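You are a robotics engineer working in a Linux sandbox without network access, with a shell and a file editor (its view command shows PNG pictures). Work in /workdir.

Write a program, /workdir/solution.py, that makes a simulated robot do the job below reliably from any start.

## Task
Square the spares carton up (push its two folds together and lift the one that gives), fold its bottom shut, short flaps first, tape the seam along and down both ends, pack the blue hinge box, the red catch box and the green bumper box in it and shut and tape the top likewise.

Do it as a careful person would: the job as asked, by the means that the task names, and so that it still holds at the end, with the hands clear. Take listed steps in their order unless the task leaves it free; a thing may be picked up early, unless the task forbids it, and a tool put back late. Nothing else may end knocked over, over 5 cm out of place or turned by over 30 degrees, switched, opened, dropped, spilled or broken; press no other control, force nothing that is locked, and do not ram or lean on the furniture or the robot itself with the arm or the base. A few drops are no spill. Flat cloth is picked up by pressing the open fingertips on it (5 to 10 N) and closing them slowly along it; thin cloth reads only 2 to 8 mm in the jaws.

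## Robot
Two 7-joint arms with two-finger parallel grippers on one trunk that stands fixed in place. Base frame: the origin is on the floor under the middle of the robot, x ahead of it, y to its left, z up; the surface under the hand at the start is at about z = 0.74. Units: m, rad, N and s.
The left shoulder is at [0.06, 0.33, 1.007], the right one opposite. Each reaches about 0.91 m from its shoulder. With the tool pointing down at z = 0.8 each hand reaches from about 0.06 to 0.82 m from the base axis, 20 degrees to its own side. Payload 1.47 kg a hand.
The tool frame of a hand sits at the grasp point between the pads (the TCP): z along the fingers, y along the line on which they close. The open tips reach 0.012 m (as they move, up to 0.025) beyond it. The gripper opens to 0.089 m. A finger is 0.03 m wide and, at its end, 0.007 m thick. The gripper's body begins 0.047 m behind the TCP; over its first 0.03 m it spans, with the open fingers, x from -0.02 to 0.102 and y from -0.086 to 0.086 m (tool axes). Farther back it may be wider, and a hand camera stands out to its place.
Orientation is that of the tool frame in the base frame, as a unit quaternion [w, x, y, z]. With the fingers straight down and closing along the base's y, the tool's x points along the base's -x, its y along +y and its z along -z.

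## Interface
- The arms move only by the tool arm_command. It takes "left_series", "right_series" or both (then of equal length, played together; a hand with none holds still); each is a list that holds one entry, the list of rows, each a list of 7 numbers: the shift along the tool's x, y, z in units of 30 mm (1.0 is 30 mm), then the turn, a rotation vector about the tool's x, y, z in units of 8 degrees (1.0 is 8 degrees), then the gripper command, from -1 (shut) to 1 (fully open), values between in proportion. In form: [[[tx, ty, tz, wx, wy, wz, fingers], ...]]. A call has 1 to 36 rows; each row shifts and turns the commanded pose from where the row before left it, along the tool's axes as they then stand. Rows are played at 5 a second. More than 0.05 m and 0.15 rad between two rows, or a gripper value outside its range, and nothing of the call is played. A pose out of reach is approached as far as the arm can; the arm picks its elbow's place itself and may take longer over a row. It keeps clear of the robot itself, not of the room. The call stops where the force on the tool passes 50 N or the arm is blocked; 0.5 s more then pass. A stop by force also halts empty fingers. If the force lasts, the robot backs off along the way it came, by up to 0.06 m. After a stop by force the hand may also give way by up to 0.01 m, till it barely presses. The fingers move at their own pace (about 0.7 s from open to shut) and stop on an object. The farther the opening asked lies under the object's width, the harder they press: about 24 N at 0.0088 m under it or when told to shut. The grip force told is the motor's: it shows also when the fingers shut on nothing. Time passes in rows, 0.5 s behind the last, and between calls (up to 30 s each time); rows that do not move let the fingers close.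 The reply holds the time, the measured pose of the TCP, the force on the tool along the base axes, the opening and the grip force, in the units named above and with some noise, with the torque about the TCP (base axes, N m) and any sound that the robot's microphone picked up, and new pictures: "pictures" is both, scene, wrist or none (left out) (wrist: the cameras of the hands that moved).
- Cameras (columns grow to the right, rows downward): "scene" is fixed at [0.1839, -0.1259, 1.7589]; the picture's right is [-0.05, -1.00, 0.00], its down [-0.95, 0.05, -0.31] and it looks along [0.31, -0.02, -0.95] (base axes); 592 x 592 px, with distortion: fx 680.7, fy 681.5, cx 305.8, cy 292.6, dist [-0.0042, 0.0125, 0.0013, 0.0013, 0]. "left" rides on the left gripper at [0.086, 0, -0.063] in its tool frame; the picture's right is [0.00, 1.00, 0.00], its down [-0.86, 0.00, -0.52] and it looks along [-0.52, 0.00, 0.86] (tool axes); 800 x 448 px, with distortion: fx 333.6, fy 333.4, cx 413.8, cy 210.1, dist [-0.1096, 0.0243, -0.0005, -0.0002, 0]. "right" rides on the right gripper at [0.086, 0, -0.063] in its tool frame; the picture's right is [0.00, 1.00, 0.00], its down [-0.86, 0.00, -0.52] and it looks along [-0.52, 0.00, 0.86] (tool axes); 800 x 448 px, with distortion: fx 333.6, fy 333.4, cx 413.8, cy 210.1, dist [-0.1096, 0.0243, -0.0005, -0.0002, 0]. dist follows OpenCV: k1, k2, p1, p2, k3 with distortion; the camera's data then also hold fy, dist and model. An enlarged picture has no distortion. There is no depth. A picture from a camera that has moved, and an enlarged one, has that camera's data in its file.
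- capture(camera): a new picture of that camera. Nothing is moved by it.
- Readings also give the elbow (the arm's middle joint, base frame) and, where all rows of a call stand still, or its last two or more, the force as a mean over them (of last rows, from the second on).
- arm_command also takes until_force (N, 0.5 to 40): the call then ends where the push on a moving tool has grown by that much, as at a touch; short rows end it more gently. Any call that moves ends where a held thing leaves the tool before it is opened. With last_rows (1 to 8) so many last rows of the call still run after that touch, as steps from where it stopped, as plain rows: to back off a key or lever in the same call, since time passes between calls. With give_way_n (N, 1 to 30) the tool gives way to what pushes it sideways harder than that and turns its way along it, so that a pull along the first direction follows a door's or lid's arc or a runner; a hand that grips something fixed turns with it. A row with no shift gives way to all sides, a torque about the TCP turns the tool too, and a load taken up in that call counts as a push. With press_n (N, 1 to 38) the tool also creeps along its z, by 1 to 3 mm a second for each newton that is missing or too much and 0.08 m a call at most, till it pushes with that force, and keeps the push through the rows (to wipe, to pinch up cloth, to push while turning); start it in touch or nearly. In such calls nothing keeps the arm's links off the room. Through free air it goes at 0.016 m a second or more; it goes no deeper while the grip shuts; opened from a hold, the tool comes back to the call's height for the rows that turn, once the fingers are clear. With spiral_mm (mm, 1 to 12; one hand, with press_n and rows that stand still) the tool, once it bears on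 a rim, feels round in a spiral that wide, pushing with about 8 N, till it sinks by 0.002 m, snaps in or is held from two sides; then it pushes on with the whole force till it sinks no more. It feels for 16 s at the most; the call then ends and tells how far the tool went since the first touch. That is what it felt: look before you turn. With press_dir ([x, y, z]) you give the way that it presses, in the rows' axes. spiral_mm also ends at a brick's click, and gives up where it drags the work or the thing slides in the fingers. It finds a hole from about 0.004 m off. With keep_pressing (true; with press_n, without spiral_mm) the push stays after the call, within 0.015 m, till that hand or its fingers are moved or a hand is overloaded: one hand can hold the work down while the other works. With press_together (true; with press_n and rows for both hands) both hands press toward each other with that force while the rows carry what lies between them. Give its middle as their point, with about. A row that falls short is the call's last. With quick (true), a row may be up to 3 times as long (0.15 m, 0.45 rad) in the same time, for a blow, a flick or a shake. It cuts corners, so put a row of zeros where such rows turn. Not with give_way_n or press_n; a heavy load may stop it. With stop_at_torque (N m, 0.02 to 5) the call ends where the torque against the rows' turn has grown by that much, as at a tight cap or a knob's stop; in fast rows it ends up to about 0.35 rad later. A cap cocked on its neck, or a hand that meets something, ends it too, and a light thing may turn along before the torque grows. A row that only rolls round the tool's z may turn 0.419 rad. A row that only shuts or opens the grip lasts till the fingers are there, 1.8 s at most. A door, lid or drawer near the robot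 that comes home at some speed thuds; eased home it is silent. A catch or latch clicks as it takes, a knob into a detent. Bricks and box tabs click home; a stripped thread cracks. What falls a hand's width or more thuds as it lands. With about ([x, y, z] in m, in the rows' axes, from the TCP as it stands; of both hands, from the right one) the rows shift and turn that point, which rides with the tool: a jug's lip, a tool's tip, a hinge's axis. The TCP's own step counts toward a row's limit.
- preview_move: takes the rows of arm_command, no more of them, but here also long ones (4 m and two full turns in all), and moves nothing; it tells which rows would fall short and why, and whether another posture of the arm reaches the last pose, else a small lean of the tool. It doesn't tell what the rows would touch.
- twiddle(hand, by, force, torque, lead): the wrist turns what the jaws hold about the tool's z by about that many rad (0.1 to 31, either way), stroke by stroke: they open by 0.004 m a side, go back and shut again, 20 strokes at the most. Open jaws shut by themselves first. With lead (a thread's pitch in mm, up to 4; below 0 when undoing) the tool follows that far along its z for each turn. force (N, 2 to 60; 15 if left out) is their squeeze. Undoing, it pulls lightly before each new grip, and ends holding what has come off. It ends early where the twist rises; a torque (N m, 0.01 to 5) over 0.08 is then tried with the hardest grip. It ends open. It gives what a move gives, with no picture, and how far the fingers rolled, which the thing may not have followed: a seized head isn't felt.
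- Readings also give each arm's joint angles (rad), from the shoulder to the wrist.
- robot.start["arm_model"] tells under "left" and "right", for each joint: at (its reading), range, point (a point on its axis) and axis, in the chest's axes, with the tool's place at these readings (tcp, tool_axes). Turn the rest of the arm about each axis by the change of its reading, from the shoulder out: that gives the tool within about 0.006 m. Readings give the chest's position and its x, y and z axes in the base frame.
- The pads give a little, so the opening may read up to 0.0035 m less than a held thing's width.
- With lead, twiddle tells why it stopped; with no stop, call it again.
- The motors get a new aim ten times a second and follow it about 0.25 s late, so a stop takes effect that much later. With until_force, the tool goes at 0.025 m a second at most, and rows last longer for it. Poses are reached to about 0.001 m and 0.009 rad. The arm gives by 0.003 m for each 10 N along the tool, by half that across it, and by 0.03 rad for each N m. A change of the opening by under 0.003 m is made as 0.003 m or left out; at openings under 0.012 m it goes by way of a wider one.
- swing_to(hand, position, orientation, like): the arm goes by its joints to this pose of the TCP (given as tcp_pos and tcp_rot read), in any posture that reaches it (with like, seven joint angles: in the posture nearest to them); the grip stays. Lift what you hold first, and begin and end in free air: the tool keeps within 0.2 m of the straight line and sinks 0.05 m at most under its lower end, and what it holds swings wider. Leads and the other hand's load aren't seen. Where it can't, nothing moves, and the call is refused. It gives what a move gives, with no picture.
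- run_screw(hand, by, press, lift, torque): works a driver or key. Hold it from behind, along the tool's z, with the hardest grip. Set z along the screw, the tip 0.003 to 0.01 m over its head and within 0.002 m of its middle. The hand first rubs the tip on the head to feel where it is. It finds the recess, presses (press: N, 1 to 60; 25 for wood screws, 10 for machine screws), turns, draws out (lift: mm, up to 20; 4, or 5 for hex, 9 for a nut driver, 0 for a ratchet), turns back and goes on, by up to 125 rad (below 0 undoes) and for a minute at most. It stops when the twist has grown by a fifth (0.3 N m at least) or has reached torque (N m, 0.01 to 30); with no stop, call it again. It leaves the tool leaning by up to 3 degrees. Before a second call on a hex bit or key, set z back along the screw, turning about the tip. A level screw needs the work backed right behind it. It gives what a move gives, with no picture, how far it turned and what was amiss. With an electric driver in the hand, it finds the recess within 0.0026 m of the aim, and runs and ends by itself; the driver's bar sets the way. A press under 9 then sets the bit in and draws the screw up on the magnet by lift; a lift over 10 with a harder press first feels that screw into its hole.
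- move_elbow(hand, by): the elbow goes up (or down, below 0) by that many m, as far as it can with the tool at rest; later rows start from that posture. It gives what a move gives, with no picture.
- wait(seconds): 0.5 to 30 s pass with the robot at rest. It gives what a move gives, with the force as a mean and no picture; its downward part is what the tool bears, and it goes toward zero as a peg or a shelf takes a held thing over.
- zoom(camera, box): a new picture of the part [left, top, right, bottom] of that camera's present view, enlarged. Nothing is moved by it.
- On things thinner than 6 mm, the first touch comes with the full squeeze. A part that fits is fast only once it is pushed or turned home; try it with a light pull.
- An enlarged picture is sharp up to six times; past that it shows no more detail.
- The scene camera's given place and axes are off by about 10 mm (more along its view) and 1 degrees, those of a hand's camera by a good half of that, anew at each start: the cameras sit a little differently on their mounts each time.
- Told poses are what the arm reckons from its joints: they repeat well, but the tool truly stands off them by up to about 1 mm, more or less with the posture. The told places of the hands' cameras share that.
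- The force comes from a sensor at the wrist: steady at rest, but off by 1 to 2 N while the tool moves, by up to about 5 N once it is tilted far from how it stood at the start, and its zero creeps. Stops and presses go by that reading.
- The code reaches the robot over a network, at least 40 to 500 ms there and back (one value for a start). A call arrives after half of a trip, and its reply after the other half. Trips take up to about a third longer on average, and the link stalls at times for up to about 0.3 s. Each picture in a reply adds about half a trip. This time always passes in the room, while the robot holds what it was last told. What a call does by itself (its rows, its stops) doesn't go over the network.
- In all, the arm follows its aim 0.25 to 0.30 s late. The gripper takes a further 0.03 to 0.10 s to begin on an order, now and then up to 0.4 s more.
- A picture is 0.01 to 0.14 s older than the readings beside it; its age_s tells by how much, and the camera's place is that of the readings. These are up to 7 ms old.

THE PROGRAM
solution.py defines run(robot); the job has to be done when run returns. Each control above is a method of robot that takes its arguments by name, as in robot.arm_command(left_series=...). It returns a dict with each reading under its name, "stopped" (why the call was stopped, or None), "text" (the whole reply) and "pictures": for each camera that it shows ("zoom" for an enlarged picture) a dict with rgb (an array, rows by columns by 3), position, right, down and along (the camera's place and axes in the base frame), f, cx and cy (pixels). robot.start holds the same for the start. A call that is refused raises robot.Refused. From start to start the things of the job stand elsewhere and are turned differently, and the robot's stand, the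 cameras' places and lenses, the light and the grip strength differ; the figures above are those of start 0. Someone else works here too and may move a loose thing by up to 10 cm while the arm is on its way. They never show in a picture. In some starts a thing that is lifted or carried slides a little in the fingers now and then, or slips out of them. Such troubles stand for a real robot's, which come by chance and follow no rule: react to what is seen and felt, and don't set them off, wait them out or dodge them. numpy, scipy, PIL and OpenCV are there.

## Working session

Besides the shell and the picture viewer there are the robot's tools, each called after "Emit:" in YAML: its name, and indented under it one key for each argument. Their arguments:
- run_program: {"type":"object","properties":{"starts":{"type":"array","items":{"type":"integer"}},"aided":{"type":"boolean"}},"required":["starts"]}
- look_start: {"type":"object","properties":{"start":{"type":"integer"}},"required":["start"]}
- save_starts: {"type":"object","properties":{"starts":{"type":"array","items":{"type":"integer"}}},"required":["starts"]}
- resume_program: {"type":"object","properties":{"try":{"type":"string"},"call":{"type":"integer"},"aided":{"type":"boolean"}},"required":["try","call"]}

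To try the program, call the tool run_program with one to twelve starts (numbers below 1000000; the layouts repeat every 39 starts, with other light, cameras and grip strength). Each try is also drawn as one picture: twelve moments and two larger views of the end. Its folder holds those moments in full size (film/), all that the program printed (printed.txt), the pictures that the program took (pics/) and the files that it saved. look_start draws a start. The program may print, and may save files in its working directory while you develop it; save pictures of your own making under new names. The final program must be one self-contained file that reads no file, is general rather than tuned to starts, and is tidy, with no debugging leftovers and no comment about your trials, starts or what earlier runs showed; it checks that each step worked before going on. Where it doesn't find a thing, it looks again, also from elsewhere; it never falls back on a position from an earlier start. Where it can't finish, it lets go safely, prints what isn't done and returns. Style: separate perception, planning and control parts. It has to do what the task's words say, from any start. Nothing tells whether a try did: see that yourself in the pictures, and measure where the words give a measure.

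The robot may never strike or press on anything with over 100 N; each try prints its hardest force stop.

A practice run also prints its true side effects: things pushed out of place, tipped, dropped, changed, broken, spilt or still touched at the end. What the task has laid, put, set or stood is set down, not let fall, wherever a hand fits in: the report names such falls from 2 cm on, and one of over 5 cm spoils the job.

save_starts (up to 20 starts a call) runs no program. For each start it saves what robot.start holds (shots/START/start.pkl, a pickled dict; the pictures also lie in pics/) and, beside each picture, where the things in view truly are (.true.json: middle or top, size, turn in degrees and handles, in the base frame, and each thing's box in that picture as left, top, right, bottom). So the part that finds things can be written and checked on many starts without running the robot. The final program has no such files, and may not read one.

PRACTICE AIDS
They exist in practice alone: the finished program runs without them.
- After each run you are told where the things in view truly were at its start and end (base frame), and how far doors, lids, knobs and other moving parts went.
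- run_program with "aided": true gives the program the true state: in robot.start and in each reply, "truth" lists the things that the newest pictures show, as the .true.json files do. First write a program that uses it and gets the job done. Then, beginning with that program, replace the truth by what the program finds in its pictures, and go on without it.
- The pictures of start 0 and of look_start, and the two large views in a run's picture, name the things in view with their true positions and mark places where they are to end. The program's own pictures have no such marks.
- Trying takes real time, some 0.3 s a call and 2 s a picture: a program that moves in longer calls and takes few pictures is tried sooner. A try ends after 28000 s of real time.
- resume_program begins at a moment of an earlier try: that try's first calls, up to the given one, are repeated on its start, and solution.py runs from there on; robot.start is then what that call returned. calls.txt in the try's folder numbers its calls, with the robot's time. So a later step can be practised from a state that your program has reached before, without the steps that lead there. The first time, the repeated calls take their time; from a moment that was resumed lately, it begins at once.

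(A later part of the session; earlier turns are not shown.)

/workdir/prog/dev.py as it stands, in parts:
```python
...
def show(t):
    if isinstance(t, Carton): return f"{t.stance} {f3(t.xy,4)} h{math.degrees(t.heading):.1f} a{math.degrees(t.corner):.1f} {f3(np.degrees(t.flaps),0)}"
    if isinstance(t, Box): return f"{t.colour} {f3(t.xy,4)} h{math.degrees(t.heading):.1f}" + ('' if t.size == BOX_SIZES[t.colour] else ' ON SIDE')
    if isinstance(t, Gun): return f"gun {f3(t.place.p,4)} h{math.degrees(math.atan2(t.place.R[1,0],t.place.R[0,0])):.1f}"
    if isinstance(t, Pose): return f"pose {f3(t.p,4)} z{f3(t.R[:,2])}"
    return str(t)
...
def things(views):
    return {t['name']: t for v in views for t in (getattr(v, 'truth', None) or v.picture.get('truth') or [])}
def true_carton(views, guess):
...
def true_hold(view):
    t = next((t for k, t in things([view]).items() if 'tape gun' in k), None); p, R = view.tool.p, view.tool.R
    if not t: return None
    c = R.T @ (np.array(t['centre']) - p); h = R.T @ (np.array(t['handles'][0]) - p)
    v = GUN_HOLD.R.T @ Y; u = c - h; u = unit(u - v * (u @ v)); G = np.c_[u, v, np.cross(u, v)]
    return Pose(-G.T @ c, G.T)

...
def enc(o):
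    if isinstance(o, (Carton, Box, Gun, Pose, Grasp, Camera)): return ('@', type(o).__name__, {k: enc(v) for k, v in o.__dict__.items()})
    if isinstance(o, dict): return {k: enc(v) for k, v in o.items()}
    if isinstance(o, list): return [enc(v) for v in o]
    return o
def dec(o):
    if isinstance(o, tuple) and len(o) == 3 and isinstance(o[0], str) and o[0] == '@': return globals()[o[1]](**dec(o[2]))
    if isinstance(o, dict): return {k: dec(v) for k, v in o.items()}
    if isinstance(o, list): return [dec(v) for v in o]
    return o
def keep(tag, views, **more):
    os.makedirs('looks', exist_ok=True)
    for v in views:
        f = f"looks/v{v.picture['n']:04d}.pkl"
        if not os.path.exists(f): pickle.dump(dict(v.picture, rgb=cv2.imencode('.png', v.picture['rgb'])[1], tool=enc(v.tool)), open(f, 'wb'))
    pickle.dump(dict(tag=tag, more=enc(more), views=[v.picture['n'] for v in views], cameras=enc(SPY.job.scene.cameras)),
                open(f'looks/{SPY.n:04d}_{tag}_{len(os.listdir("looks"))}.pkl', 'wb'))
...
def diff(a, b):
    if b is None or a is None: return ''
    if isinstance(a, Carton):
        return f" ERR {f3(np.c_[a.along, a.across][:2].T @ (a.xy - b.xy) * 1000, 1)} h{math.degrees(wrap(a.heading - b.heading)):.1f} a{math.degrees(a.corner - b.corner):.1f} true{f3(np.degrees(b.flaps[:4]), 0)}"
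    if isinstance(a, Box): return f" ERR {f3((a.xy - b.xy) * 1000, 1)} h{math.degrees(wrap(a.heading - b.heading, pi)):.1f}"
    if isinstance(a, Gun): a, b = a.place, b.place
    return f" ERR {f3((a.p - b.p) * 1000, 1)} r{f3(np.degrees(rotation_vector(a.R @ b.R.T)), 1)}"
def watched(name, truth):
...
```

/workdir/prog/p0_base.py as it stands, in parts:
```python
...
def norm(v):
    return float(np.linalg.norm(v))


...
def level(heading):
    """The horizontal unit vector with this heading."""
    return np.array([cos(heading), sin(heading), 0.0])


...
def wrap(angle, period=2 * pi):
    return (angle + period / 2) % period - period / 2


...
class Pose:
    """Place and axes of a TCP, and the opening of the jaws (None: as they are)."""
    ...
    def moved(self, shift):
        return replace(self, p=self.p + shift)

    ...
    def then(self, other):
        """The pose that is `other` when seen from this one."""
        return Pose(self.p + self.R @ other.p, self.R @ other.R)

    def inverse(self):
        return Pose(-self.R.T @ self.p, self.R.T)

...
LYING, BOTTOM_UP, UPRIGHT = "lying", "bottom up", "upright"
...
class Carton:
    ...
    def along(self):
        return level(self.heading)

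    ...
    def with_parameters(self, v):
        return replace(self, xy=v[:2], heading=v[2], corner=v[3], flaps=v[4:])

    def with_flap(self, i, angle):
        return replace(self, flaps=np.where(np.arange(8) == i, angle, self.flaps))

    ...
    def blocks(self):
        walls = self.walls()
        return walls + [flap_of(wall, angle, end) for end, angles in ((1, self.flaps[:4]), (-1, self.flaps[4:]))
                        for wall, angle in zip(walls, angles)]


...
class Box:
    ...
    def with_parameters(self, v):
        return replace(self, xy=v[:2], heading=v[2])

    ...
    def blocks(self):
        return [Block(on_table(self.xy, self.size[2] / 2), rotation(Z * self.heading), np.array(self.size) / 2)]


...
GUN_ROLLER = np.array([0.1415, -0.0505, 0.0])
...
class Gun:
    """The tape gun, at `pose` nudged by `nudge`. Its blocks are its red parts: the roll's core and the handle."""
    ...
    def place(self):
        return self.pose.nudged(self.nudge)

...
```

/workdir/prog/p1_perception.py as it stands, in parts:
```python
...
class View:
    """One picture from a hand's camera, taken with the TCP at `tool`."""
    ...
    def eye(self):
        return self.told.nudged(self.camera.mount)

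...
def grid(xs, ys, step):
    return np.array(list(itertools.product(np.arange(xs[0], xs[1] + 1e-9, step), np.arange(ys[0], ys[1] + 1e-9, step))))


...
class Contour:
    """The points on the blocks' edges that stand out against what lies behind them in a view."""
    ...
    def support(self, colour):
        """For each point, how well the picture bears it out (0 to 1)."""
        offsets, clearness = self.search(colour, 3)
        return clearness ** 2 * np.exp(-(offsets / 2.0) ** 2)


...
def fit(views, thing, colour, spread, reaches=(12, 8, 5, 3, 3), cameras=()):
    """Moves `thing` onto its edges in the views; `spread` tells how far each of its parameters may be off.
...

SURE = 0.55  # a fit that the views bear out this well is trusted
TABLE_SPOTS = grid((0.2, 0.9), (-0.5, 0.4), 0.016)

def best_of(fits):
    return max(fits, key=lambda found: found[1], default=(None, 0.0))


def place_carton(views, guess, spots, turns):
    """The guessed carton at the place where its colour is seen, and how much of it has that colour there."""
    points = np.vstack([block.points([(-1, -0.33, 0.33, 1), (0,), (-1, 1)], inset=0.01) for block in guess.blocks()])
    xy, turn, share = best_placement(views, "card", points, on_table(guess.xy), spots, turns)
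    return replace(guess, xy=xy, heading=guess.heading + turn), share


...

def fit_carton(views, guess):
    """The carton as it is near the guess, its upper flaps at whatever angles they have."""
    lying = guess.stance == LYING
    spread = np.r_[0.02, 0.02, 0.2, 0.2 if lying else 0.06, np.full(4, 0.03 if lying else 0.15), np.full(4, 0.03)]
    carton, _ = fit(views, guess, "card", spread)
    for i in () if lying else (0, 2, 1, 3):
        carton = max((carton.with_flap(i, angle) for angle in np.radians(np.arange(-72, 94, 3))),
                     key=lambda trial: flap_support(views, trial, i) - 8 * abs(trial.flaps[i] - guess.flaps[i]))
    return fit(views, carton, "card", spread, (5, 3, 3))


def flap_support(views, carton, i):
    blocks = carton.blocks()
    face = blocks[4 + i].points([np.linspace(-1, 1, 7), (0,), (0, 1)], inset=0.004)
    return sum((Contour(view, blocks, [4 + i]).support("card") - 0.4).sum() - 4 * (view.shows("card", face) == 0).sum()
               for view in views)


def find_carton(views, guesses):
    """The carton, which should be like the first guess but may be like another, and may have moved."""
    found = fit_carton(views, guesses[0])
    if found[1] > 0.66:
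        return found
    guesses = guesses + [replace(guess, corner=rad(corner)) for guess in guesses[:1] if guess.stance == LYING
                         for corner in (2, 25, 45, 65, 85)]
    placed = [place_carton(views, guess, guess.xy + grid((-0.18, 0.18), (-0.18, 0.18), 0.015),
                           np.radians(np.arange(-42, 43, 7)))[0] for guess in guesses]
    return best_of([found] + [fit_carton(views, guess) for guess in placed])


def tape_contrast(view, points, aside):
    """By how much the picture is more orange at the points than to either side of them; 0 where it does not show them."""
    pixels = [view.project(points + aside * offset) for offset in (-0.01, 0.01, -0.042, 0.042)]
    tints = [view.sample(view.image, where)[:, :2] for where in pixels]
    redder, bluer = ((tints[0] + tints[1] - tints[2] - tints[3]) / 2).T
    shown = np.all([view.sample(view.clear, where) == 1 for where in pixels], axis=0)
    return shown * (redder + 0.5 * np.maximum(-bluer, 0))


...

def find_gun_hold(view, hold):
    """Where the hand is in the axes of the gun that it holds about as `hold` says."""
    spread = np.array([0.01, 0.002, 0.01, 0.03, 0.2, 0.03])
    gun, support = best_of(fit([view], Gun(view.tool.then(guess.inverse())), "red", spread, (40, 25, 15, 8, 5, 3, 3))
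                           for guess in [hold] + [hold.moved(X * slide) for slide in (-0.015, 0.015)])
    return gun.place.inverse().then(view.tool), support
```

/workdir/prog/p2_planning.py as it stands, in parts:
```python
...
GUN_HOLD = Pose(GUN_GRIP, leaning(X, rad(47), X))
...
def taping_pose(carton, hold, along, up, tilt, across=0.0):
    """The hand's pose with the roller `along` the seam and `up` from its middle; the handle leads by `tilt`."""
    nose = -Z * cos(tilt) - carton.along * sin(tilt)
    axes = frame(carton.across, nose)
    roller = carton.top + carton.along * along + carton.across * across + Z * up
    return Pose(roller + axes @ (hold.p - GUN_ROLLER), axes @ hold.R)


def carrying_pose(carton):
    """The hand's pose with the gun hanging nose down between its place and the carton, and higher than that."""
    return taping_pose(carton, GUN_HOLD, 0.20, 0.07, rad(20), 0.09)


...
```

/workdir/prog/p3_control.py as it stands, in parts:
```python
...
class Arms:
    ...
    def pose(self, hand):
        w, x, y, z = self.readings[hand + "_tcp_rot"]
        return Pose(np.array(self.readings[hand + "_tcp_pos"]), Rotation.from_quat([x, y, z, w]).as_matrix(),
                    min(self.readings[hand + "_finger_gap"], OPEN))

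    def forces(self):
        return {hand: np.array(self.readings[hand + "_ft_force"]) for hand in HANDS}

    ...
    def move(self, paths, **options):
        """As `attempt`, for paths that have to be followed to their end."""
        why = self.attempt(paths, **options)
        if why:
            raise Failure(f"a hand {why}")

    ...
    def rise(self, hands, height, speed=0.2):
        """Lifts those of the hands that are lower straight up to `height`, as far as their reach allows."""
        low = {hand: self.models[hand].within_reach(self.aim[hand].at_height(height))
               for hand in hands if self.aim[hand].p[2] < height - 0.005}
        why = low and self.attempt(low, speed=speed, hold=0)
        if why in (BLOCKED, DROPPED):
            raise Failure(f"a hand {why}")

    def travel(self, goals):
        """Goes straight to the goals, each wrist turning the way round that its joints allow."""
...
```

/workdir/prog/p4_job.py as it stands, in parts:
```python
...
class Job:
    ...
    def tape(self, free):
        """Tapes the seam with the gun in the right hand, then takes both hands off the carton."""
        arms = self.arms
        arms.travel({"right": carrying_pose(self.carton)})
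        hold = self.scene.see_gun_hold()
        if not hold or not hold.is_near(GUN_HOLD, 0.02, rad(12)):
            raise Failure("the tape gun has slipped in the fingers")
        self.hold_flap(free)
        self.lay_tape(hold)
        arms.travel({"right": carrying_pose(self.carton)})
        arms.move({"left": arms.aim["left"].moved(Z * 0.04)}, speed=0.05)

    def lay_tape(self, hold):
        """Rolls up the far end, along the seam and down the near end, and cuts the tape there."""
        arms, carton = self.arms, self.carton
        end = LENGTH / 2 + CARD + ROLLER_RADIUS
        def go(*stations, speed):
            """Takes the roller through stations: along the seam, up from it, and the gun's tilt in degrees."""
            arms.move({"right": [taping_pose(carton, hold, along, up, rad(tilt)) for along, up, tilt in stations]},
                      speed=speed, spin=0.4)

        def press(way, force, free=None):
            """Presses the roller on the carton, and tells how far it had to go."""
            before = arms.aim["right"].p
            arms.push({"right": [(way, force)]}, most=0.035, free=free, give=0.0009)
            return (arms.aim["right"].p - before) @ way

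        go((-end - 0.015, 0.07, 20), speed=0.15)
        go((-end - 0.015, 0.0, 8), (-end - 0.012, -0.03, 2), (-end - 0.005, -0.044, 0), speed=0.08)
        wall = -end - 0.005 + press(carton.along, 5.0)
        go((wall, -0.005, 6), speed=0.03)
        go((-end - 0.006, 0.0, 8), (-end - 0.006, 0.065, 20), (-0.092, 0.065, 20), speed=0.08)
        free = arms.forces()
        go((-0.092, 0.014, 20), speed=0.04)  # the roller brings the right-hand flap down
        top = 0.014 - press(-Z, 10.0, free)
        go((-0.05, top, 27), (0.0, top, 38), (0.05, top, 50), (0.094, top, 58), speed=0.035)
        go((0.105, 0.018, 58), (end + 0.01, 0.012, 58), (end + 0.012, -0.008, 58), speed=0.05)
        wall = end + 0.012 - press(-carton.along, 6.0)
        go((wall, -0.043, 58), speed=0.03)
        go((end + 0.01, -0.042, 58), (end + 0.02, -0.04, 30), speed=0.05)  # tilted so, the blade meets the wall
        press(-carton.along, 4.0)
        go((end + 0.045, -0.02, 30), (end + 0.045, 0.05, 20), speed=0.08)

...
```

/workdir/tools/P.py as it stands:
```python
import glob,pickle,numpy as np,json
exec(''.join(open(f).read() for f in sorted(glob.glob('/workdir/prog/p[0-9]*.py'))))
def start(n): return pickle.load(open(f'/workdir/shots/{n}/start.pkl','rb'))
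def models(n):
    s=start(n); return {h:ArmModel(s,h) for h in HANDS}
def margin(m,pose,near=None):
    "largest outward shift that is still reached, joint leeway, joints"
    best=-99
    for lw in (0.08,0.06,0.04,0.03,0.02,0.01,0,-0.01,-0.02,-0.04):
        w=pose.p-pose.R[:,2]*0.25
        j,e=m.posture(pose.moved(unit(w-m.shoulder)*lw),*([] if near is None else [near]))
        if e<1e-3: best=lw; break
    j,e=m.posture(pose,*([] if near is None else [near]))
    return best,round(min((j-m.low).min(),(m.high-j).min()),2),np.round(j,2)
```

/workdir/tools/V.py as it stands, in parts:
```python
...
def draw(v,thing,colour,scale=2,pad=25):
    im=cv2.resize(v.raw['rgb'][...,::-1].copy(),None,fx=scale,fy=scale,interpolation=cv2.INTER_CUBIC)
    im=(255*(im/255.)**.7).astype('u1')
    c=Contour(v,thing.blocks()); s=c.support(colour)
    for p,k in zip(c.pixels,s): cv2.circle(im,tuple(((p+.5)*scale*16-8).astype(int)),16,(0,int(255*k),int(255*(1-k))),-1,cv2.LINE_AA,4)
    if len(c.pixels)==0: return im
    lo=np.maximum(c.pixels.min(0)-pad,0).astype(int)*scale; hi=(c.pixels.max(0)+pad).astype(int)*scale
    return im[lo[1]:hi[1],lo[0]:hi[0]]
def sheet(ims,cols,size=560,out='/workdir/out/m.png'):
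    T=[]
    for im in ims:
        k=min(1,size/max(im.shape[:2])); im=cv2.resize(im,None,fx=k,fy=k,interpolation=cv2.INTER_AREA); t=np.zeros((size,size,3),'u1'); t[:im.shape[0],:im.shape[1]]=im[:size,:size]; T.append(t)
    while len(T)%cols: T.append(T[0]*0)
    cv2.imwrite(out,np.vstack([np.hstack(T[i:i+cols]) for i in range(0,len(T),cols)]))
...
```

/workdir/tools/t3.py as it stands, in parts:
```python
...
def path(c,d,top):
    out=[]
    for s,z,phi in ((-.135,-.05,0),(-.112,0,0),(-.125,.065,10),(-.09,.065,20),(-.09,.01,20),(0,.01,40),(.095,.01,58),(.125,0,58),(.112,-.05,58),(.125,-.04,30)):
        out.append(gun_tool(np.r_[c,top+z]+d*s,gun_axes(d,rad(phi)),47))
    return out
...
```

View /workdir/runs/053_start3/film.png

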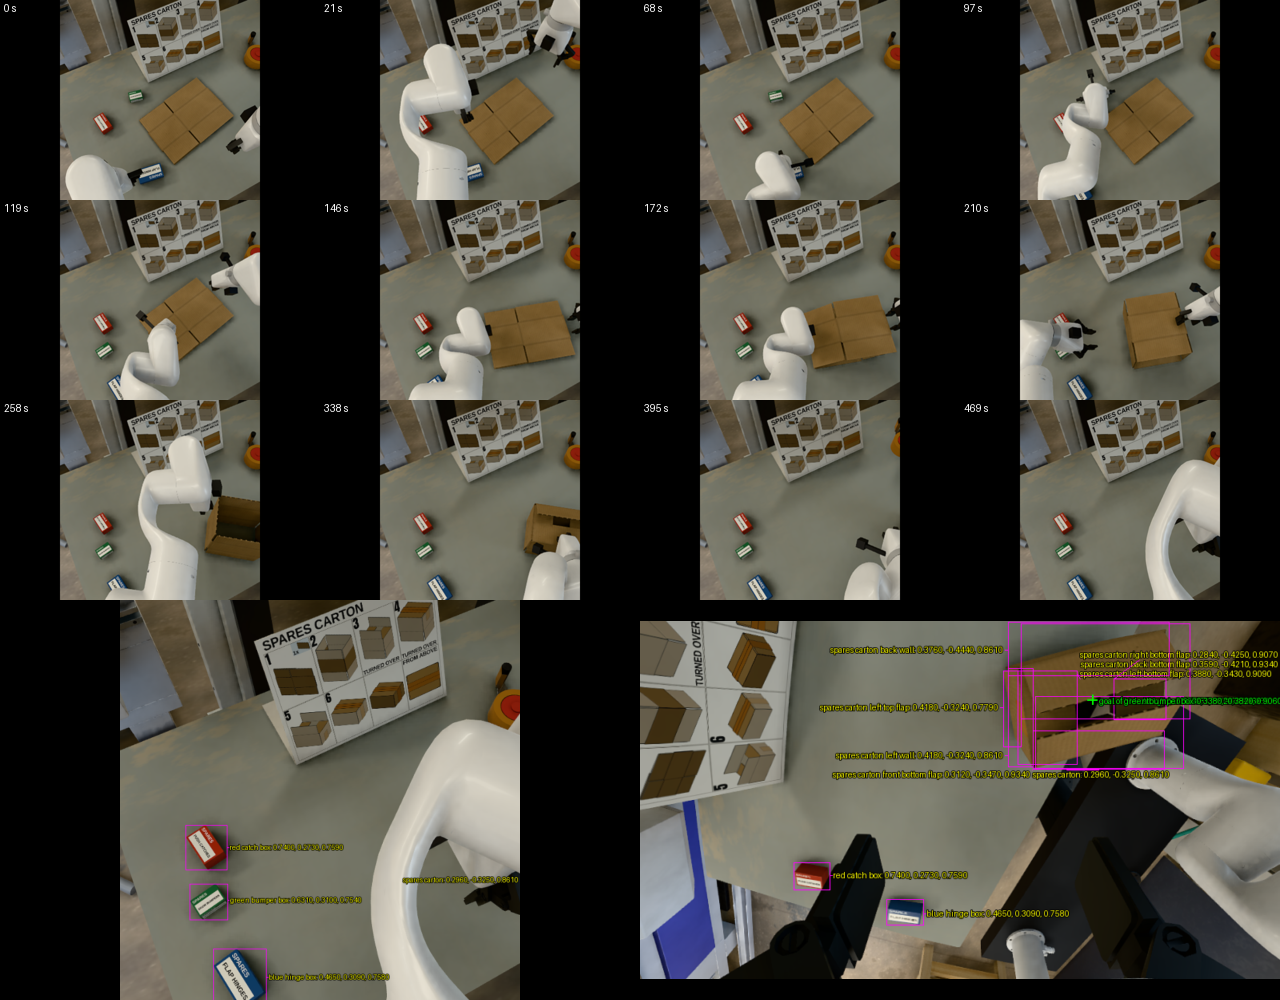

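```bash
cd /workdir/runs/053_start3; ls -l --time-style=+%T states | awk '{print $6,$7}' | tr '\n' ' '; echo; ls -l --time-style=+%T . | awk '{print $6,$7}' | tr '\n' ' '; echo; cd ..; for r in 052_start3; do awk '/-- lay_tape/{c=22} c>0{print; c--}' $r/log.txt | cut -c1-170; done
```

```text
  19:55:44 0012.pkl 19:56:10 0021.pkl 19:56:26 0028.pkl 19:56:40 0036.pkl 19:56:55 0043.pkl 19:57:16 0056.pkl 19:57:56 0082.pkl 19:58:27 0097.pkl 19:58:59 0110.pkl 19:59:39 0119.pkl 20:00:15 0136.pkl 20:00:34 0144.pkl 20:00:44 0146.pkl 20:01:13 0164.pkl 20:01:16 0165.pkl 20:02:18 0187.pkl 20:02:55 0197.pkl 
  00:00:00 calls.txt 20:03:10 film 00:00:00 film.png 20:02:44 joints.txt 20:02:55 log.txt 20:02:52 looks 20:02:55 pics 20:02:52 printed.txt 19:54:26 solution.py 20:02:55 states 
-- lay_tape pose (-0.0582,-0.0166,0.0026) z(0.738,0.000,-0.675) @171
[172] 315s x13 |l F(-1.8,-1.1,19.6) |r F(1.0,-1.0,-5.1) e(-1,1,-1) g22.0
[173] 317s x8 |l F(-2.2,-1.3,19.6) |r F(1.1,-1.0,-4.4) g22.0
[174] 318s x2 |l F(-1.9,-1.4,19.7) |r F(1.0,-0.7,-4.7) e(-1,1,-1) g22.0
[175] 319s x2 |l F(-1.8,-1.2,19.7) |r F(-0.6,-0.7,-4.3) e(-1,1,-1) r(-0.1,0.7,-0.3) g22.0
[176] 320s x2 |l F(-1.8,-1.2,19.7) |r F(-1.5,-0.9,-4.6) e(-2,2,-1) r(-0.1,0.7,-0.3) g22.0
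[177] 322s x2 |l F(-1.6,-1.3,19.6) |r F(-2.0,-0.8,-4.4) e(-2,2,0) r(-0.2,1.0,-0.3) g22.0
[178] 322s x2 |l F(-1.8,-1.1,19.6) |r F(-2.7,-0.5,-4.4) e(-3,1,0) r(-0.2,1.2,-0.4) g22.0 !! heard: rip
[179] 324s x2 |l F(-1.6,-1.2,19.6) |r F(-3.3,-0.4,-4.6) e(-3,1,0) r(-0.1,1.5,-0.4) g22.0
[180] 326s x9 |l F(-1.6,-1.2,19.6) |r F(-3.2,-0.8,-4.3) e(-2,2,0) r(0.0,1.4,-0.5) g22.0 !! heard: rip
[181] 328s x9 |l F(-1.7,-1.2,19.8) |r F(0.8,-0.9,-5.2) e(-1,1,-1) g22.0
[182] 331s x8 |l F(-1.5,-0.6,19.1) |r F(0.6,-1.4,-2.2) g22.0
[183] 332s x2 |l F(-1.6,-0.3,19.1) |r F(0.8,-1.4,1.7) e(-1,1,1) g22.0 !! heard: rip
[184] 333s x2 |l F(-1.7,-0.3,19.0) |r F(1.5,-1.3,5.9) e(-0,1,3) g22.0
[185] 336s x10 |l F(-1.9,-0.8,19.4) |r F(0.0,-1.2,3.5) e(-1,1,3) r(-0.1,0.9,0.0) g22.0 !! heard: rip
[186] 338s x12 |l F(-1.6,-1.1,19.3) |r F(-0.3,-0.9,1.3) e(-1,0,2) r(-0.1,1.1,-0.2) g22.0 !! heard: rip, rip
[187] 342s x13 |l F(-1.6,-1.0,19.3) |r F(-0.1,-1.0,0.8) r(-0.1,1.1,-0.3) g22.0 !! heard: rip, rip
[188] 344s x10 |l F(-1.6,-0.7,19.3) |r F(0.6,-1.3,0.0) e(-1,-1,1) r(0.0,0.8,-0.5) g22.0 !! heard: rip, rip
[189] 347s x9 |l F(-1.6,-1.1,19.6) |r F(0.5,-1.3,-5.6) g22.0
[190] 348s x2 |l F(-1.7,-1.0,19.6) |r F(0.8,-1.7,-5.8) g22.0
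[191] 349s x2 |l F(-1.7,-1.1,19.5) |r F(0.9,-1.3,-5.5) g22.0
[192] 350s x2 |l F(-1.7,-0.9,19.4) |r F(4.1,-1.5,-5.4) e(2,-0,1) r(-0.4,-1.3,-0.2) g22.0 !! heard: rip
-- lay_tape pose (-0.0578,-0.0174,0.0034) z(0.741,0.000,-0.671) @377
[378] 736s x13 |l F(-2.8,0.1,22.4) |r F(1.0,-1.3,-5.3) e(0,1,-1) g22.0
[379] 738s x8 |l F(-2.8,0.1,22.5) |r F(1.0,-0.6,-4.8) e(0,2,-1) g22.0
[380] 740s x2 |l F(-2.8,0.1,22.4) |r F(0.3,-1.2,-4.6) g22.0
[381] 740s x2 |l F(-2.7,0.2,22.4) |r F(-1.7,-1.1,-4.7) e(-1,1,-1) g22.0
[382] 742s x2 |l F(-2.7,0.2,22.4) |r F(-2.1,-1.0,-4.7) r(0.3,0.8,-0.0) g22.0
[383] 743s x2 |l F(-2.5,0.2,22.5) |r F(-2.8,-1.0,-4.7) e(-1,2,0) r(0.2,1.1,0.0) g22.0
[384] 744s x2 |l F(-2.5,0.1,22.5) |r F(-3.2,-1.1,-4.5) e(-2,1,0) r(0.2,1.3,-0.1) g22.0 !! heard: rip
[385] 746s x9 |l F(-2.4,0.0,22.5) |r F(-3.5,-0.9,-4.8) e(-2,1,0) r(0.3,1.2,0.0) g22.0 !! heard: rip
[386] 748s x9 |l F(-2.4,0.3,22.3) |r F(0.8,-0.9,-4.8) g22.0
[387] 751s x8 |l F(-2.7,0.3,22.4) |r F(0.8,-0.7,-1.7) g22.0
[388] 752s x2 |l F(-2.6,0.7,22.1) |r F(1.6,-1.4,5.5) e(-0,1,3) g22.0 !! heard: rip
[389] 754s x10 |l F(-2.5,0.6,22.0) |r F(0.2,-1.5,3.3) e(-0,1,2) r(0.2,1.1,0.0) g22.0 !! heard: rip
[390] 758s x12 |l F(-2.4,0.4,22.1) |r F(-0.4,-1.1,1.3) r(0.0,1.2,-0.1) g22.0 !! heard: rip, rip
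[391] 761s x13 |l F(-2.4,0.4,22.1) |r F(0.4,-1.2,0.7) r(-0.0,0.8,-0.2) g22.0 !! heard: rip, rip
[392] 763s x10 |l F(-2.3,0.5,22.1) |r F(0.5,-1.4,0.4) g22.0 !! heard: rip, rip
[393] 766s x9 |l F(-2.4,-0.1,22.2) |r F(0.2,-1.5,-5.5) g22.0
[394] 767s x2 |l F(-2.3,0.1,22.4) |r F(0.6,-1.4,-5.6) g22.0
[395] 768s x2 |l F(-2.4,-0.6,22.8) |r F(0.7,-0.7,-5.5) g22.0
[396] 769s x2 |l F(-2.6,0.0,22.4) |r F(3.3,-1.1,-5.0) e(2,0,-0) r(-0.0,-0.8,-0.4) g22.0
[397] 770s x2 |l F(-2.6,-0.1,22.3) |r F(5.7,-1.0,-4.8) e(3,0,-0) r(-0.0,-1.4,-0.3) g22.0 !! heard: rip
[398] 772s x7 |l F(-2.4,0.2,22.4) |r F(4.8,-1.4,-5.0) e(3,1,0) r(-0.0,-1.2,-0.2) g22.0 !! heard: rip
```

```bash
cd /workdir; cat tools/V.py; ls runs/053_start3/looks | tr '\n' ' '
```

```text
# offline perception test helpers
exec(open('/workdir/tools/P.py').read())
import time,sys,os
def f3(v, n=3): return '(' + ','.join(('%.' + str(n) + 'f') % x for x in v) + ')'
def load(f,cams):
    d=pickle.load(open(f,'rb')); vs=[]
    for r in d['views']:
        r=dict(r,rgb=cv2.imdecode(r['rgb'],1))
        v=View(r,cams[r['hand']],Pose(r['tool'][0],r['tool'][1],r.get('gap',.022 if d['tag']=='hold' else OPEN))); v.raw=r; v.hand=r['hand']; v.truth=r['truth']; vs.append(v)
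    more={k:(dict(Carton=Carton,Box=Box,Pose=Pose).get(x[0],dict)(**x[1]) if isinstance(x,tuple) and isinstance(x[1],dict) else x) for k,x in d['more'].items()}
    return d['tag'],vs,more
def draw(v,thing,colour,scale=2,pad=25):
    im=cv2.resize(v.raw['rgb'][...,::-1].copy(),None,fx=scale,fy=scale,interpolation=cv2.INTER_CUBIC)
    im=(255*(im/255.)**.7).astype('u1')
    c=Contour(v,thing.blocks()); s=c.support(colour)
    for p,k in zip(c.pixels,s): cv2.circle(im,tuple(((p+.5)*scale*16-8).astype(int)),16,(0,int(255*k),int(255*(1-k))),-1,cv2.LINE_AA,4)
    if len(c.pixels)==0: return im
    lo=np.maximum(c.pixels.min(0)-pad,0).astype(int)*scale; hi=(c.pixels.max(0)+pad).astype(int)*scale
    return im[lo[1]:hi[1],lo[0]:hi[0]]
def sheet(ims,cols,size=560,out='/workdir/out/m.png'):
    T=[]
    for im in ims:
        k=min(1,size/max(im.shape[:2])); im=cv2.resize(im,None,fx=k,fy=k,interpolation=cv2.INTER_AREA); t=np.zeros((size,size,3),'u1'); t[:im.shape[0],:im.shape[1]]=im[:size,:size]; T.append(t)
    while len(T)%cols: T.append(T[0]*0)
    cv2.imwrite(out,np.vstack([np.hstack(T[i:i+cols]) for i in range(0,len(T),cols)]))
def err(c,t): 
    d=np.c_[t.along,t.across][:2].T@(c.xy-t.xy)*1000
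    return f"d{f3(d,1)} h{math.degrees(wrap(c.heading-t.heading)):.1f} a{math.degrees(c.corner-t.corner):.1f}/{math.degrees(t.corner):.0f} fl{f3(np.degrees(c.flaps-t.flaps)[:4],0)}"
def calibrated(run):
    cams={h:Camera() for h in HANDS}
    tag,vs,more=load(glob.glob(f'/workdir/runs/{run}/looks/*flat*')[0],cams)
    c,q=c2,q2=find_flat_carton(vs,list(cams.values()))
    return cams,vs,more['result'],(c,q),(c2,q2)
0012_find_box_10.pkl 0012_find_box_8.pkl 0012_find_box_9.pkl 0012_find_flat_carton_6.pkl 0012_find_gun_7.pkl 0016_find_box_12.pkl 0019_lies_there_14.pkl 0028_find_box_16.pkl 0031_find_box_18.pkl 0034_lies_there_20.pkl 0043_find_box_22.pkl 0056_find_carton_25.pkl 0082_find_carton_28.pkl 0097_find_carton_31.pkl 0110_find_carton_34.pkl 0119_find_carton_37.pkl 0136_find_carton_39.pkl 0139_find_gun_41.pkl 0143_find_gun_hold_43.pkl 0146_find_gun_hold_45.pkl 0167_find_gun_hold_47.pkl 0176_find_gun_49.pkl 0180_find_carton_52.pkl 0183_find_carton_55.pkl 0186_find_carton_58.pkl 0190_find_carton_61.pkl 0193_find_carton_64.pkl 0196_find_carton_67.pkl v0005.pkl v0006.pkl v0008.pkl v0009.pkl v0011.pkl v0012.pkl v0016.pkl v0019.pkl v0028.pkl v0031.pkl v0034.pkl v0043.pkl v0055.pkl v0056.pkl v0081.pkl v0082.pkl v0096.pkl v0097.pkl v0109.pkl v0110.pkl v0118.pkl v0119.pkl v0136.pkl v0139.pkl v0143.pkl v0146.pkl v0167.pkl v0176.pkl v0179.pkl v0180.pkl v0182.pkl v0183.pkl v0185.pkl v0186.pkl v0189.pkl v0190.pkl v0192.pkl v0193.pkl v0195.pkl v0196.pkl 
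```

```bash
cd /workdir; python3 - <<'EOF'
s=open('tools/V.py').read()
a=s.index('def load('); b=s.index('def draw(')
s=s[:a]+'''_d=open('/workdir/prog/dev.py').read()
exec(_d[_d.index('def show('):_d.index('class Spy')]+_d[_d.index('def things('):_d.index('SPY = None')]+_d[_d.index('def enc('):_d.index('def keep(')]+_d[_d.index('def diff('):_d.index('def watched(')])
from scipy.optimize import least_squares
log=print
def load(f,cams=None):
    "f: path or 'run:call_tag'"
    if ':' in f: r,n=f.split(':'); f=sorted(glob.glob(f'/workdir/runs/{r}*/looks/{n}*'))[0]
    d=pickle.load(open(f,'rb')); vs=[]; cams=cams or dec(d['cameras'])
    for n in d['views']:
        r=pickle.load(open(os.path.dirname(f)+f'/v{n:04d}.pkl','rb')); r['rgb']=cv2.imdecode(r['rgb'],1)
        v=View(r,cams[r['hand']],dec(r['tool'])); v.raw=r; v.hand=r['hand']; vs.append(v)
    return vs,dec(d['more'])
'''+s[b:s.index('def calibrated')]
open('tools/V.py','w').write(s)
EOF
cat > /tmp/a.py <<'EOF'
exec(open('/workdir/tools/V.py').read())
ims=[]
for n in ('0180','0183','0186'):
    vs,m=load('053:'+n)
    t=true_carton(vs[-1:],m['result'])
    print(show(t),[round(np.concatenate([Contour(v,t.blocks()).support('card') for v in vs]).mean(),2)], fit_carton(vs,t)[1])
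    ims+=[draw(v,t,'card',1,60) for v in vs]
sheet(ims,3,420)
EOF
python3 /tmp/a.py
```

```text
bottom up (0.3360,-0.3845) h-143.5 a87.4 (52,92,51,89,1,-0,1,0) [np.float64(0.54)] 0.7998337349030921
bottom up (0.3360,-0.3845) h-143.5 a87.4 (52,92,51,89,1,-0,1,0) [np.float64(0.53)] 0.7987758653682843
bottom up (0.3360,-0.3845) h-143.5 a87.4 (52,92,51,89,1,-0,2,0) [np.float64(0.64)] 0.8425880914572734
```

View /workdir/out/m.png

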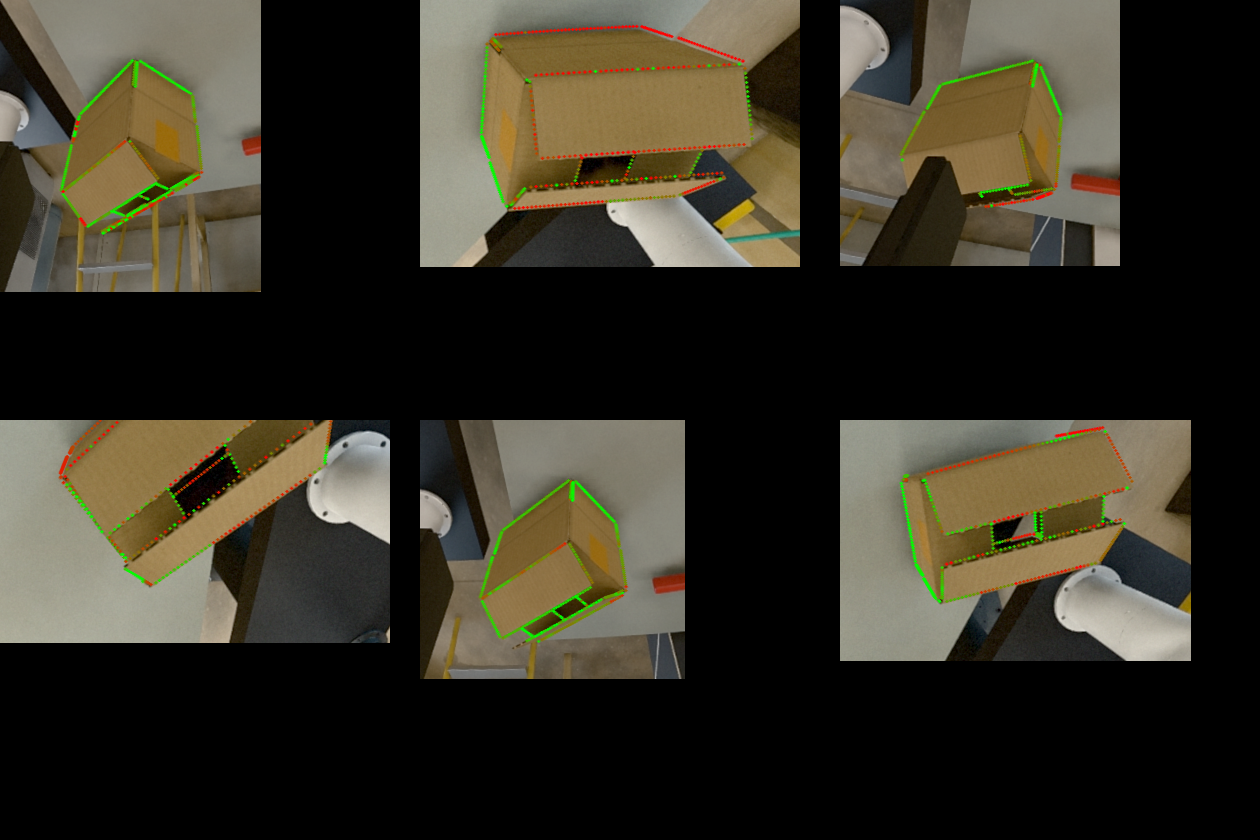

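```bash
cd /workdir; python3 - <<'EOF'
s=open('prog/p1_perception.py').read()
a=s.index('def fit_carton('); b=s.index('def flap_support')
s=s[:a]+'''def fit_carton(views, guess, reaches=(12, 8, 5, 3, 3)):
    """The carton as it is near the guess, its upper flaps at whatever angles they have."""
    lying = guess.stance == LYING
    spread = np.r_[0.02, 0.02, 0.2, 0.2 if lying else 0.06, np.full(4, 0.03 if lying else 0.15), np.full(4, 0.03)]
    carton, _ = fit(views, guess, "card", spread, reaches)
    for i in () if lying else (0, 2, 1, 3):
        carton = max((carton.with_flap(i, angle) for angle in np.radians(np.arange(-72, 94, 3))),
                     key=lambda trial: flap_support(views, trial, i) - 8 * abs(trial.flaps[i] - guess.flaps[i]))
    return fit(views, carton, "card", spread, (5, 3, 3))


'''+s[b:]
a=s.index('def find_carton('); b=s.index('def tape_contrast')
s=s[:a]+'''def find_carton(views, guesses):
    """The carton, which should be like the first guess but may be like another, and may have moved."""
    first = guesses[0]
    if first.stance == LYING:
        guesses = guesses + [replace(first, corner=rad(corner)) for corner in (2, 25, 45, 65, 85)]
    else:
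        guesses = guesses + [first.with_flap(0, rad(50)).with_flap(2, rad(50))]
    found = fit_carton(views, first)
    for guess in guesses + [None, None]:
        if found[1] > CERTAIN:
            break
        if guess:
            guess, _ = place_carton(views, guess, guess.xy + grid((-0.27, 0.27), (-0.27, 0.27), 0.015),
                                    np.radians(np.arange(-42, 43, 7)))
        found = best_of([found, fit_carton(views, guess or found[0], (30, 20, 14, 9, 6, 4, 3))])
    return found


'''+s[b:]
s=s.replace('''SURE = 0.55  # a fit that the views bear out this well is trusted
''','''SURE, CERTAIN = 0.55, 0.68  # a fit that the views bear out this well is trusted; no better one is sought
''')
open('prog/p1_perception.py','w').write(s)
EOF
cat > tools/ev2.py <<'EOF'
# ev2.py run [reps]: find_carton with displaced guesses
exec(open('/workdir/tools/V.py').read())
rng=np.random.default_rng(1)
for f in sorted(glob.glob(f'/workdir/runs/{sys.argv[1]}*/looks/*find_carton*')):
    vs,m=load(f); g=m['args'][0]
    t=true_carton(vs[-1:],replace(m['result'],flaps=m['result'].flaps+1e-9)); o=f[-26:-4]+' '+t.stance
    for k in range(int(sys.argv[2])):
        gs=g
        if m['result'].xy[1]>-.3:
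            d=level(rng.uniform(0,7))[:2]*rng.uniform(.03,.1); h=rng.uniform(-.4,.4); gs=[replace(x,xy=x.xy+d,heading=x.heading+h) for x in g]
        elif k: break
        t0=time.time(); c,s=find_carton(vs,gs); e=norm(c.xy-t.xy)*1000
        o+=f" | {s:.2f} {e:.0f}mm {math.degrees(wrap(c.heading-t.heading)):.0f}d {time.time()-t0:.0f}s"+(' BAD' if e>5 else '')
    print(o,flush=True)
EOF
python3 tools/ev2.py 053 4
```

```text
ks/0056_find_carton_25 lying | 0.92 1mm -0d 1s | 0.92 1mm -0d 1s | 0.92 1mm -0d 1s | 0.92 1mm -0d 1s
ks/0082_find_carton_28 lying | 0.88 2mm -0d 1s | 0.88 2mm -0d 1s | 0.88 2mm -0d 1s | 0.88 2mm -0d 1s
ks/0097_find_carton_31 lying | 0.93 1mm -0d 1s | 0.93 1mm -0d 1s | 0.93 1mm -0d 1s | 0.93 1mm -0d 1s
ks/0110_find_carton_34 bottom up | 0.85 1mm 0d 3s | 0.85 1mm 0d 3s | 0.85 1mm 0d 3s | 0.85 1mm 0d 3s
ks/0119_find_carton_37 bottom up | 0.90 1mm 0d 4s | 0.90 1mm 0d 3s | 0.90 1mm 0d 3s | 0.90 1mm 0d 3s
ks/0136_find_carton_39 bottom up | 0.80 2mm -0d 2s | 0.80 2mm -0d 2s | 0.80 2mm -0d 2s | 0.80 2mm -0d 2s
ks/0180_find_carton_52 bottom up | 0.80 3mm -0d 3s
ks/0183_find_carton_55 bottom up | 0.79 2mm 0d 3s
ks/0186_find_carton_58 bottom up | 0.84 3mm 0d 3s
ks/0190_find_carton_61 bottom up | 0.80 3mm -0d 3s
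ks/0193_find_carton_64 bottom up | 0.80 2mm 0d 3s
ks/0196_find_carton_67 bottom up | 0.80 3mm 0d 3s
```

```bash
cd /workdir; python3 - <<'EOF'
s=open('prog/p1_perception.py').read()
a=s.index('def find_gun_hold(')
s=s[:a]+'''def find_gun_hold(view, hold):
    """Where the hand is in the axes of the gun that it holds about as `hold` says."""
    spread = np.array([0.01, 0.002, 0.01, 0.03, 0.2, 0.03])
    gun, support = best_of(fit([view], Gun(view.tool.then(guess.inverse())), "red", spread, (40, 25, 15, 8, 5, 3, 3))
                           for guess in [hold] + [hold.moved(X * slide) for slide in (-0.015, 0.015)])
    gun = gun.with_parameters(gun.nudge * [1, 0, 1, 0, 1, 0])  # it can only slide and turn in the plane of the jaws
    return gun.place.inverse().then(view.tool), support
'''
open('prog/p1_perception.py','w').write(s)

s=open('prog/p4_job.py').read()
s=s.replace('''        self.lay_tape(hold)
        arms.travel({"right": carrying_pose(self.carton)})
        arms.move({"left": arms.aim["left"].moved(Z * 0.04)}, speed=0.05)
''','''        try:
            self.lay_tape(hold)
        finally:
            arms.rise(("right",), taping_pose(self.carton, hold, 0.0, 0.05, rad(20)).p[2], speed=0.06)
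            arms.travel({"right": carrying_pose(self.carton)})
            arms.move({"left": arms.aim["left"].moved(Z * 0.04)}, speed=0.05)
''')
s=s.replace('''        wall = -end - 0.005 + press(carton.along, 5.0)
        go((wall, -0.005, 6), speed=0.03)
        go((-end - 0.006, 0.0, 8), (-end - 0.006, 0.065, 20), (-0.092, 0.065, 20), speed=0.08)
        free = arms.forces()
        go((-0.092, 0.014, 20), speed=0.04)  # the roller brings the right-hand flap down
''','''        wall = -end - 0.005 + press(carton.along, 5.0)
        felt = (arms.pose("right").then(hold.inverse()).then(Pose(GUN_ROLLER, np.eye(3))).p - carton.top) @ carton.along
        go((wall, -0.005, 6), speed=0.03)
        carton = replace(carton, xy=carton.xy + carton.along[:2] * np.clip(felt + end - 0.002, -0.008, 0.008))
        go((-end - 0.006, 0.0, 8), (-end - 0.006, 0.065, 20), (-0.089, 0.065, 20), speed=0.08)
        free = arms.forces()
        go((-0.089, 0.014, 20), speed=0.04)  # the roller brings the right-hand flap down
''')
open('prog/p4_job.py','w').write(s)
EOF
cat > /tmp/a.py <<'EOF'
exec(open('/workdir/tools/V.py').read())
for n in ('0143','0146','0167'):
    vs,m=load('053:'+n); r=find_gun_hold(vs[0],GUN_HOLD); print(show(r[0]),r[1],diff(r[0],true_hold(vs[0])))
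L=pickle.load(open('/workdir/out/layouts.pkl','rb'))
print(L[0].keys()); 
for k,t in L[4]['T'].items(): print(k,{a:b for a,b in t.items() if a in('centre','yaw','size','top')}) if 'flap' not in k and 'wall' not in k else 0
EOF
python3 /tmp/a.py
```

```text
pose (-0.0589,-0.0170,0.0057) z(0.736,-0.000,-0.677) 0.9060451715326449  ERR (0.6,0.0,2.5) r(-0.0,-0.4,0.0)
pose (-0.0590,-0.0170,0.0048) z(0.748,-0.000,-0.664) 0.9084261036343124  ERR (1.0,0.1,1.7) r(-0.0,-0.6,0.0)
pose (-0.0594,-0.0170,0.0047) z(0.752,0.000,-0.659) 0.9173862875285771  ERR (1.1,1.1,1.6) r(-0.0,-0.3,0.0)
dict_keys(['i', 'xy', 'yaw', 'T'])
spares carton {'centre': [0.627, -0.221, 0.742], 'size': [0.2, 0.101, 0.004], 'yaw': -123.0}
blue hinge box {'centre': [0.532, 0.1, 0.758], 'size': [0.095, 0.052, 0.036], 'yaw': -135.0}
spares carton inside {'top': [0.589, -0.197, 0.813], 'size': [0.188, 0.128], 'yaw': -123.0}
red catch box {'centre': [0.611, -0.026, 0.759], 'size': [0.075, 0.048, 0.038], 'yaw': 26.0}
green bumper box {'centre': [0.818, 0.024, 0.754], 'size': [0.06, 0.04, 0.028], 'yaw': 15.0}
```

```bash
cd /workdir; python3 - <<'EOF'
s=open('prog/p4_job.py').read()
s=s.replace('''taping_pose(self.carton, hold, 0.0, 0.05, rad(20)).p[2], speed=0.06)''','''carrying_pose(self.carton).p[2], speed=0.06)''')
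s=s.replace("(end + 0.045, 0.05, 20), speed=0.08)","(end + 0.045, 0.07, 20), speed=0.08)")
open('prog/p4_job.py','w').write(s)
EOF
cat > /tmp/a.py <<'EOF'
import pickle,collections
L=pickle.load(open('/workdir/out/layouts.pkl','rb'))
print(collections.Counter(k for l in L for k in l['T'] if 'flap' not in k and 'wall' not in k))
for l in L:
    print(l['i'],[round(x,2) for x in l['xy']],round(l['yaw']),*[f"{k.split()[-1][:3] if 'box' not in k else k[0]}({t['centre'][0]:.2f},{t['centre'][1]:.2f},{t['yaw']:.0f})" for k,t in l['T'].items() if 'carton' not in k])
EOF
python3 /tmp/a.py
```

```text
Counter({'blue hinge box': 39, 'spares carton inside': 39, 'red catch box': 39, 'green bumper box': 39, 'spares carton': 32, 'red tape gun': 16, 'leaflet': 8})
0 [np.float64(0.45), np.float64(-0.17)] 161 b(0.48,0.01,-152) r(0.58,0.17,147) g(0.65,-0.05,19)
1 [np.float64(0.59), np.float64(-0.11)] -78 b(0.64,0.24,-125) r(0.76,0.27,149) g(0.69,0.06,129)
2 [np.float64(0.55), np.float64(-0.23)] -137 b(0.64,0.03,-37) r(0.71,0.14,-170) g(0.51,0.07,-41)
3 [np.float64(0.59), np.float64(0.01)] -78 b(0.47,0.18,81) r(0.74,0.27,-170) g(0.80,0.10,-101)
4 [np.float64(0.63), np.float64(-0.22)] -123 b(0.53,0.10,-135) r(0.61,-0.03,26) g(0.82,0.02,15)
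5 [np.float64(0.6), np.float64(-0.09)] -104 b(0.66,0.10,-59) r(0.77,0.17,117) g(0.65,0.21,-99)
6 [np.float64(0.53), np.float64(-0.18)] -98 b(0.59,0.01,-94) r(0.45,0.08,-25) g(0.74,0.12,-127)
7 [np.float64(0.63), np.float64(-0.06)] -97 b(0.51,0.12,103) r(0.80,0.01,106) g(0.70,0.16,-70) gun(0.60,-0.51,21)
8 [np.float64(0.64), np.float64(-0.17)] -94 b(0.46,0.01,-164) r(0.71,0.21,-61) g(0.65,0.02,-41) gun(0.61,-0.50,25) lea(0.95,-0.24,-90)
9 [np.float64(0.49), np.float64(-0.14)] -103 b(0.66,-0.01,171) r(0.55,0.23,161) g(0.72,-0.15,-158) gun(0.52,-0.53,12)
10 [np.float64(0.61), np.float64(-0.17)] -102 b(0.64,0.02,95) r(0.72,0.21,-50) g(0.75,0.11,-43) gun(0.61,-0.58,31) lea(0.92,-0.12,-91)
11 [np.float64(0.59), np.float64(-0.07)] -88 b(0.65,0.10,-27) r(0.80,0.14,10) g(0.72,0.22,-153) gun(0.58,-0.48,26) lea(0.93,-0.26,-92)
12 [np.float64(0.64), np.float64(-0.05)] -82 b(0.47,0.20,-88) r(0.68,0.20,-43) g(0.56,0.11,95)
13 [np.float64(0.67), np.float64(-0.15)] -113 b(0.67,0.04,-25) r(0.61,0.17,-28) g(0.79,0.05,-27)
14 [np.float64(0.62), np.float64(-0.14)] -156 b(0.53,0.20,134) r(0.61,0.05,-87) g(0.78,-0.01,-101)
15 [np.float64(0.6), np.float64(-0.13)] -89 b(0.48,0.12,172) r(0.69,0.21,-3) g(0.74,0.08,-48)
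16 [np.float64(0.59), np.float64(-0.17)] -142 b(0.60,0.08,-69) r(0.68,0.33,-179) g(0.77,0.17,120) gun(0.70,-0.50,19) lea(0.90,-0.13,-78)
17 [np.float64(0.64), np.float64(-0.19)] 161 b(0.62,0.10,-114) r(0.77,0.07,128) g(0.83,-0.12,106)
18 [np.float64(0.54), np.float64(-0.11)] -101 b(0.55,0.15,10) r(0.41,0.05,179) g(0.68,0.09,163) gun(0.56,-0.45,22)
19 [np.float64(0.55), np.float64(-0.11)] -34 b(0.55,0.15,-118) r(0.80,-0.01,-126) g(0.61,0.31,-145)
20 [np.float64(0.68), np.float64(-0.17)] -133 b(0.73,0.09,-43) r(0.61,0.21,163) g(0.89,0.27,23)
21 [np.float64(0.6), np.float64(-0.15)] -69 b(0.42,0.08,115) r(0.55,0.15,-173) g(0.74,0.08,-73)
22 [np.float64(0.48), np.float64(-0.12)] -121 b(0.61,0.08,80) r(0.45,0.21,40) g(0.75,0.15,47) lea(0.85,-0.23,-95)
23 [np.float64(0.66), np.float64(-0.23)] -127 b(0.50,-0.03,48) r(0.84,0.10,9) g(0.66,-0.02,123)
24 [np.float64(0.52), np.float64(-0.11)] -103 b(0.71,0.09,5) r(0.61,0.21,10) g(0.57,0.09,32) gun(0.63,-0.46,35)
25 [np.float64(0.55), np.float64(0.02)] -97 b(0.59,0.20,-20) r(0.73,0.32,60) g(0.83,0.20,-33) gun(0.58,-0.49,10)
26 [np.float64(0.54), np.float64(-0.1)] -101 b(0.58,0.09,2) r(0.74,0.23,-49) g(0.79,0.04,76) gun(0.61,-0.55,35)
27 [np.float64(0.62), np.float64(-0.06)] -98 b(0.56,0.10,-161) r(0.86,0.17,128) g(0.70,0.10,-158) gun(0.61,-0.41,13)
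28 [np.float64(0.52), np.float64(-0.08)] -91 b(0.57,0.11,-75) r(0.76,0.25,18) g(0.75,0.14,77) gun(0.57,-0.51,15) lea(0.86,-0.23,-87)
29 [np.float64(0.63), np.float64(0.16)] -175 b(0.91,0.24,82) r(0.84,0.02,-176) g(0.86,-0.10,-96)
30 [np.float64(0.6), np.float64(-0.13)] -89 b(0.47,0.21,175) r(0.44,0.04,87) g(0.71,0.06,-119) gun(0.57,-0.56,9) lea(0.86,-0.26,-94)
31 [np.float64(0.65), np.float64(-0.19)] -147 b(0.82,0.03,-56) r(0.69,0.08,-120) g(0.82,0.18,-146)
32 [np.float64(0.52), np.float64(-0.17)] -66 b(0.60,0.04,-24) r(0.74,0.13,-100) g(0.46,0.14,-145) gun(0.57,-0.56,22)
33 [np.float64(0.53), np.float64(-0.09)] -78 b(0.71,0.01,94) r(0.56,0.15,74) g(0.70,0.19,-149)
34 [np.float64(0.67), np.float64(-0.11)] 165 b(0.64,0.27,-43) r(0.72,0.12,-11) g(0.57,0.10,5)
35 [np.float64(0.6), np.float64(-0.1)] -149 b(0.57,0.09,87) r(0.66,0.27,-153) g(0.66,0.15,-126)
36 [np.float64(0.48), np.float64(-0.03)] -140 b(0.67,0.14,-5) r(0.59,0.27,-119) g(0.70,0.02,-83)
37 [np.float64(0.58), np.float64(-0.15)] -127 b(0.65,0.11,-29) r(0.49,0.07,-25) g(0.82,0.14,-94) gun(0.60,-0.43,-7) lea(0.91,-0.17,-90)
38 [np.float64(0.56), np.float64(-0.19)] 171 b(0.53,0.05,-76) r(0.76,0.19,103) g(0.68,0.07,123) gun(0.60,-0.50,28)
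```

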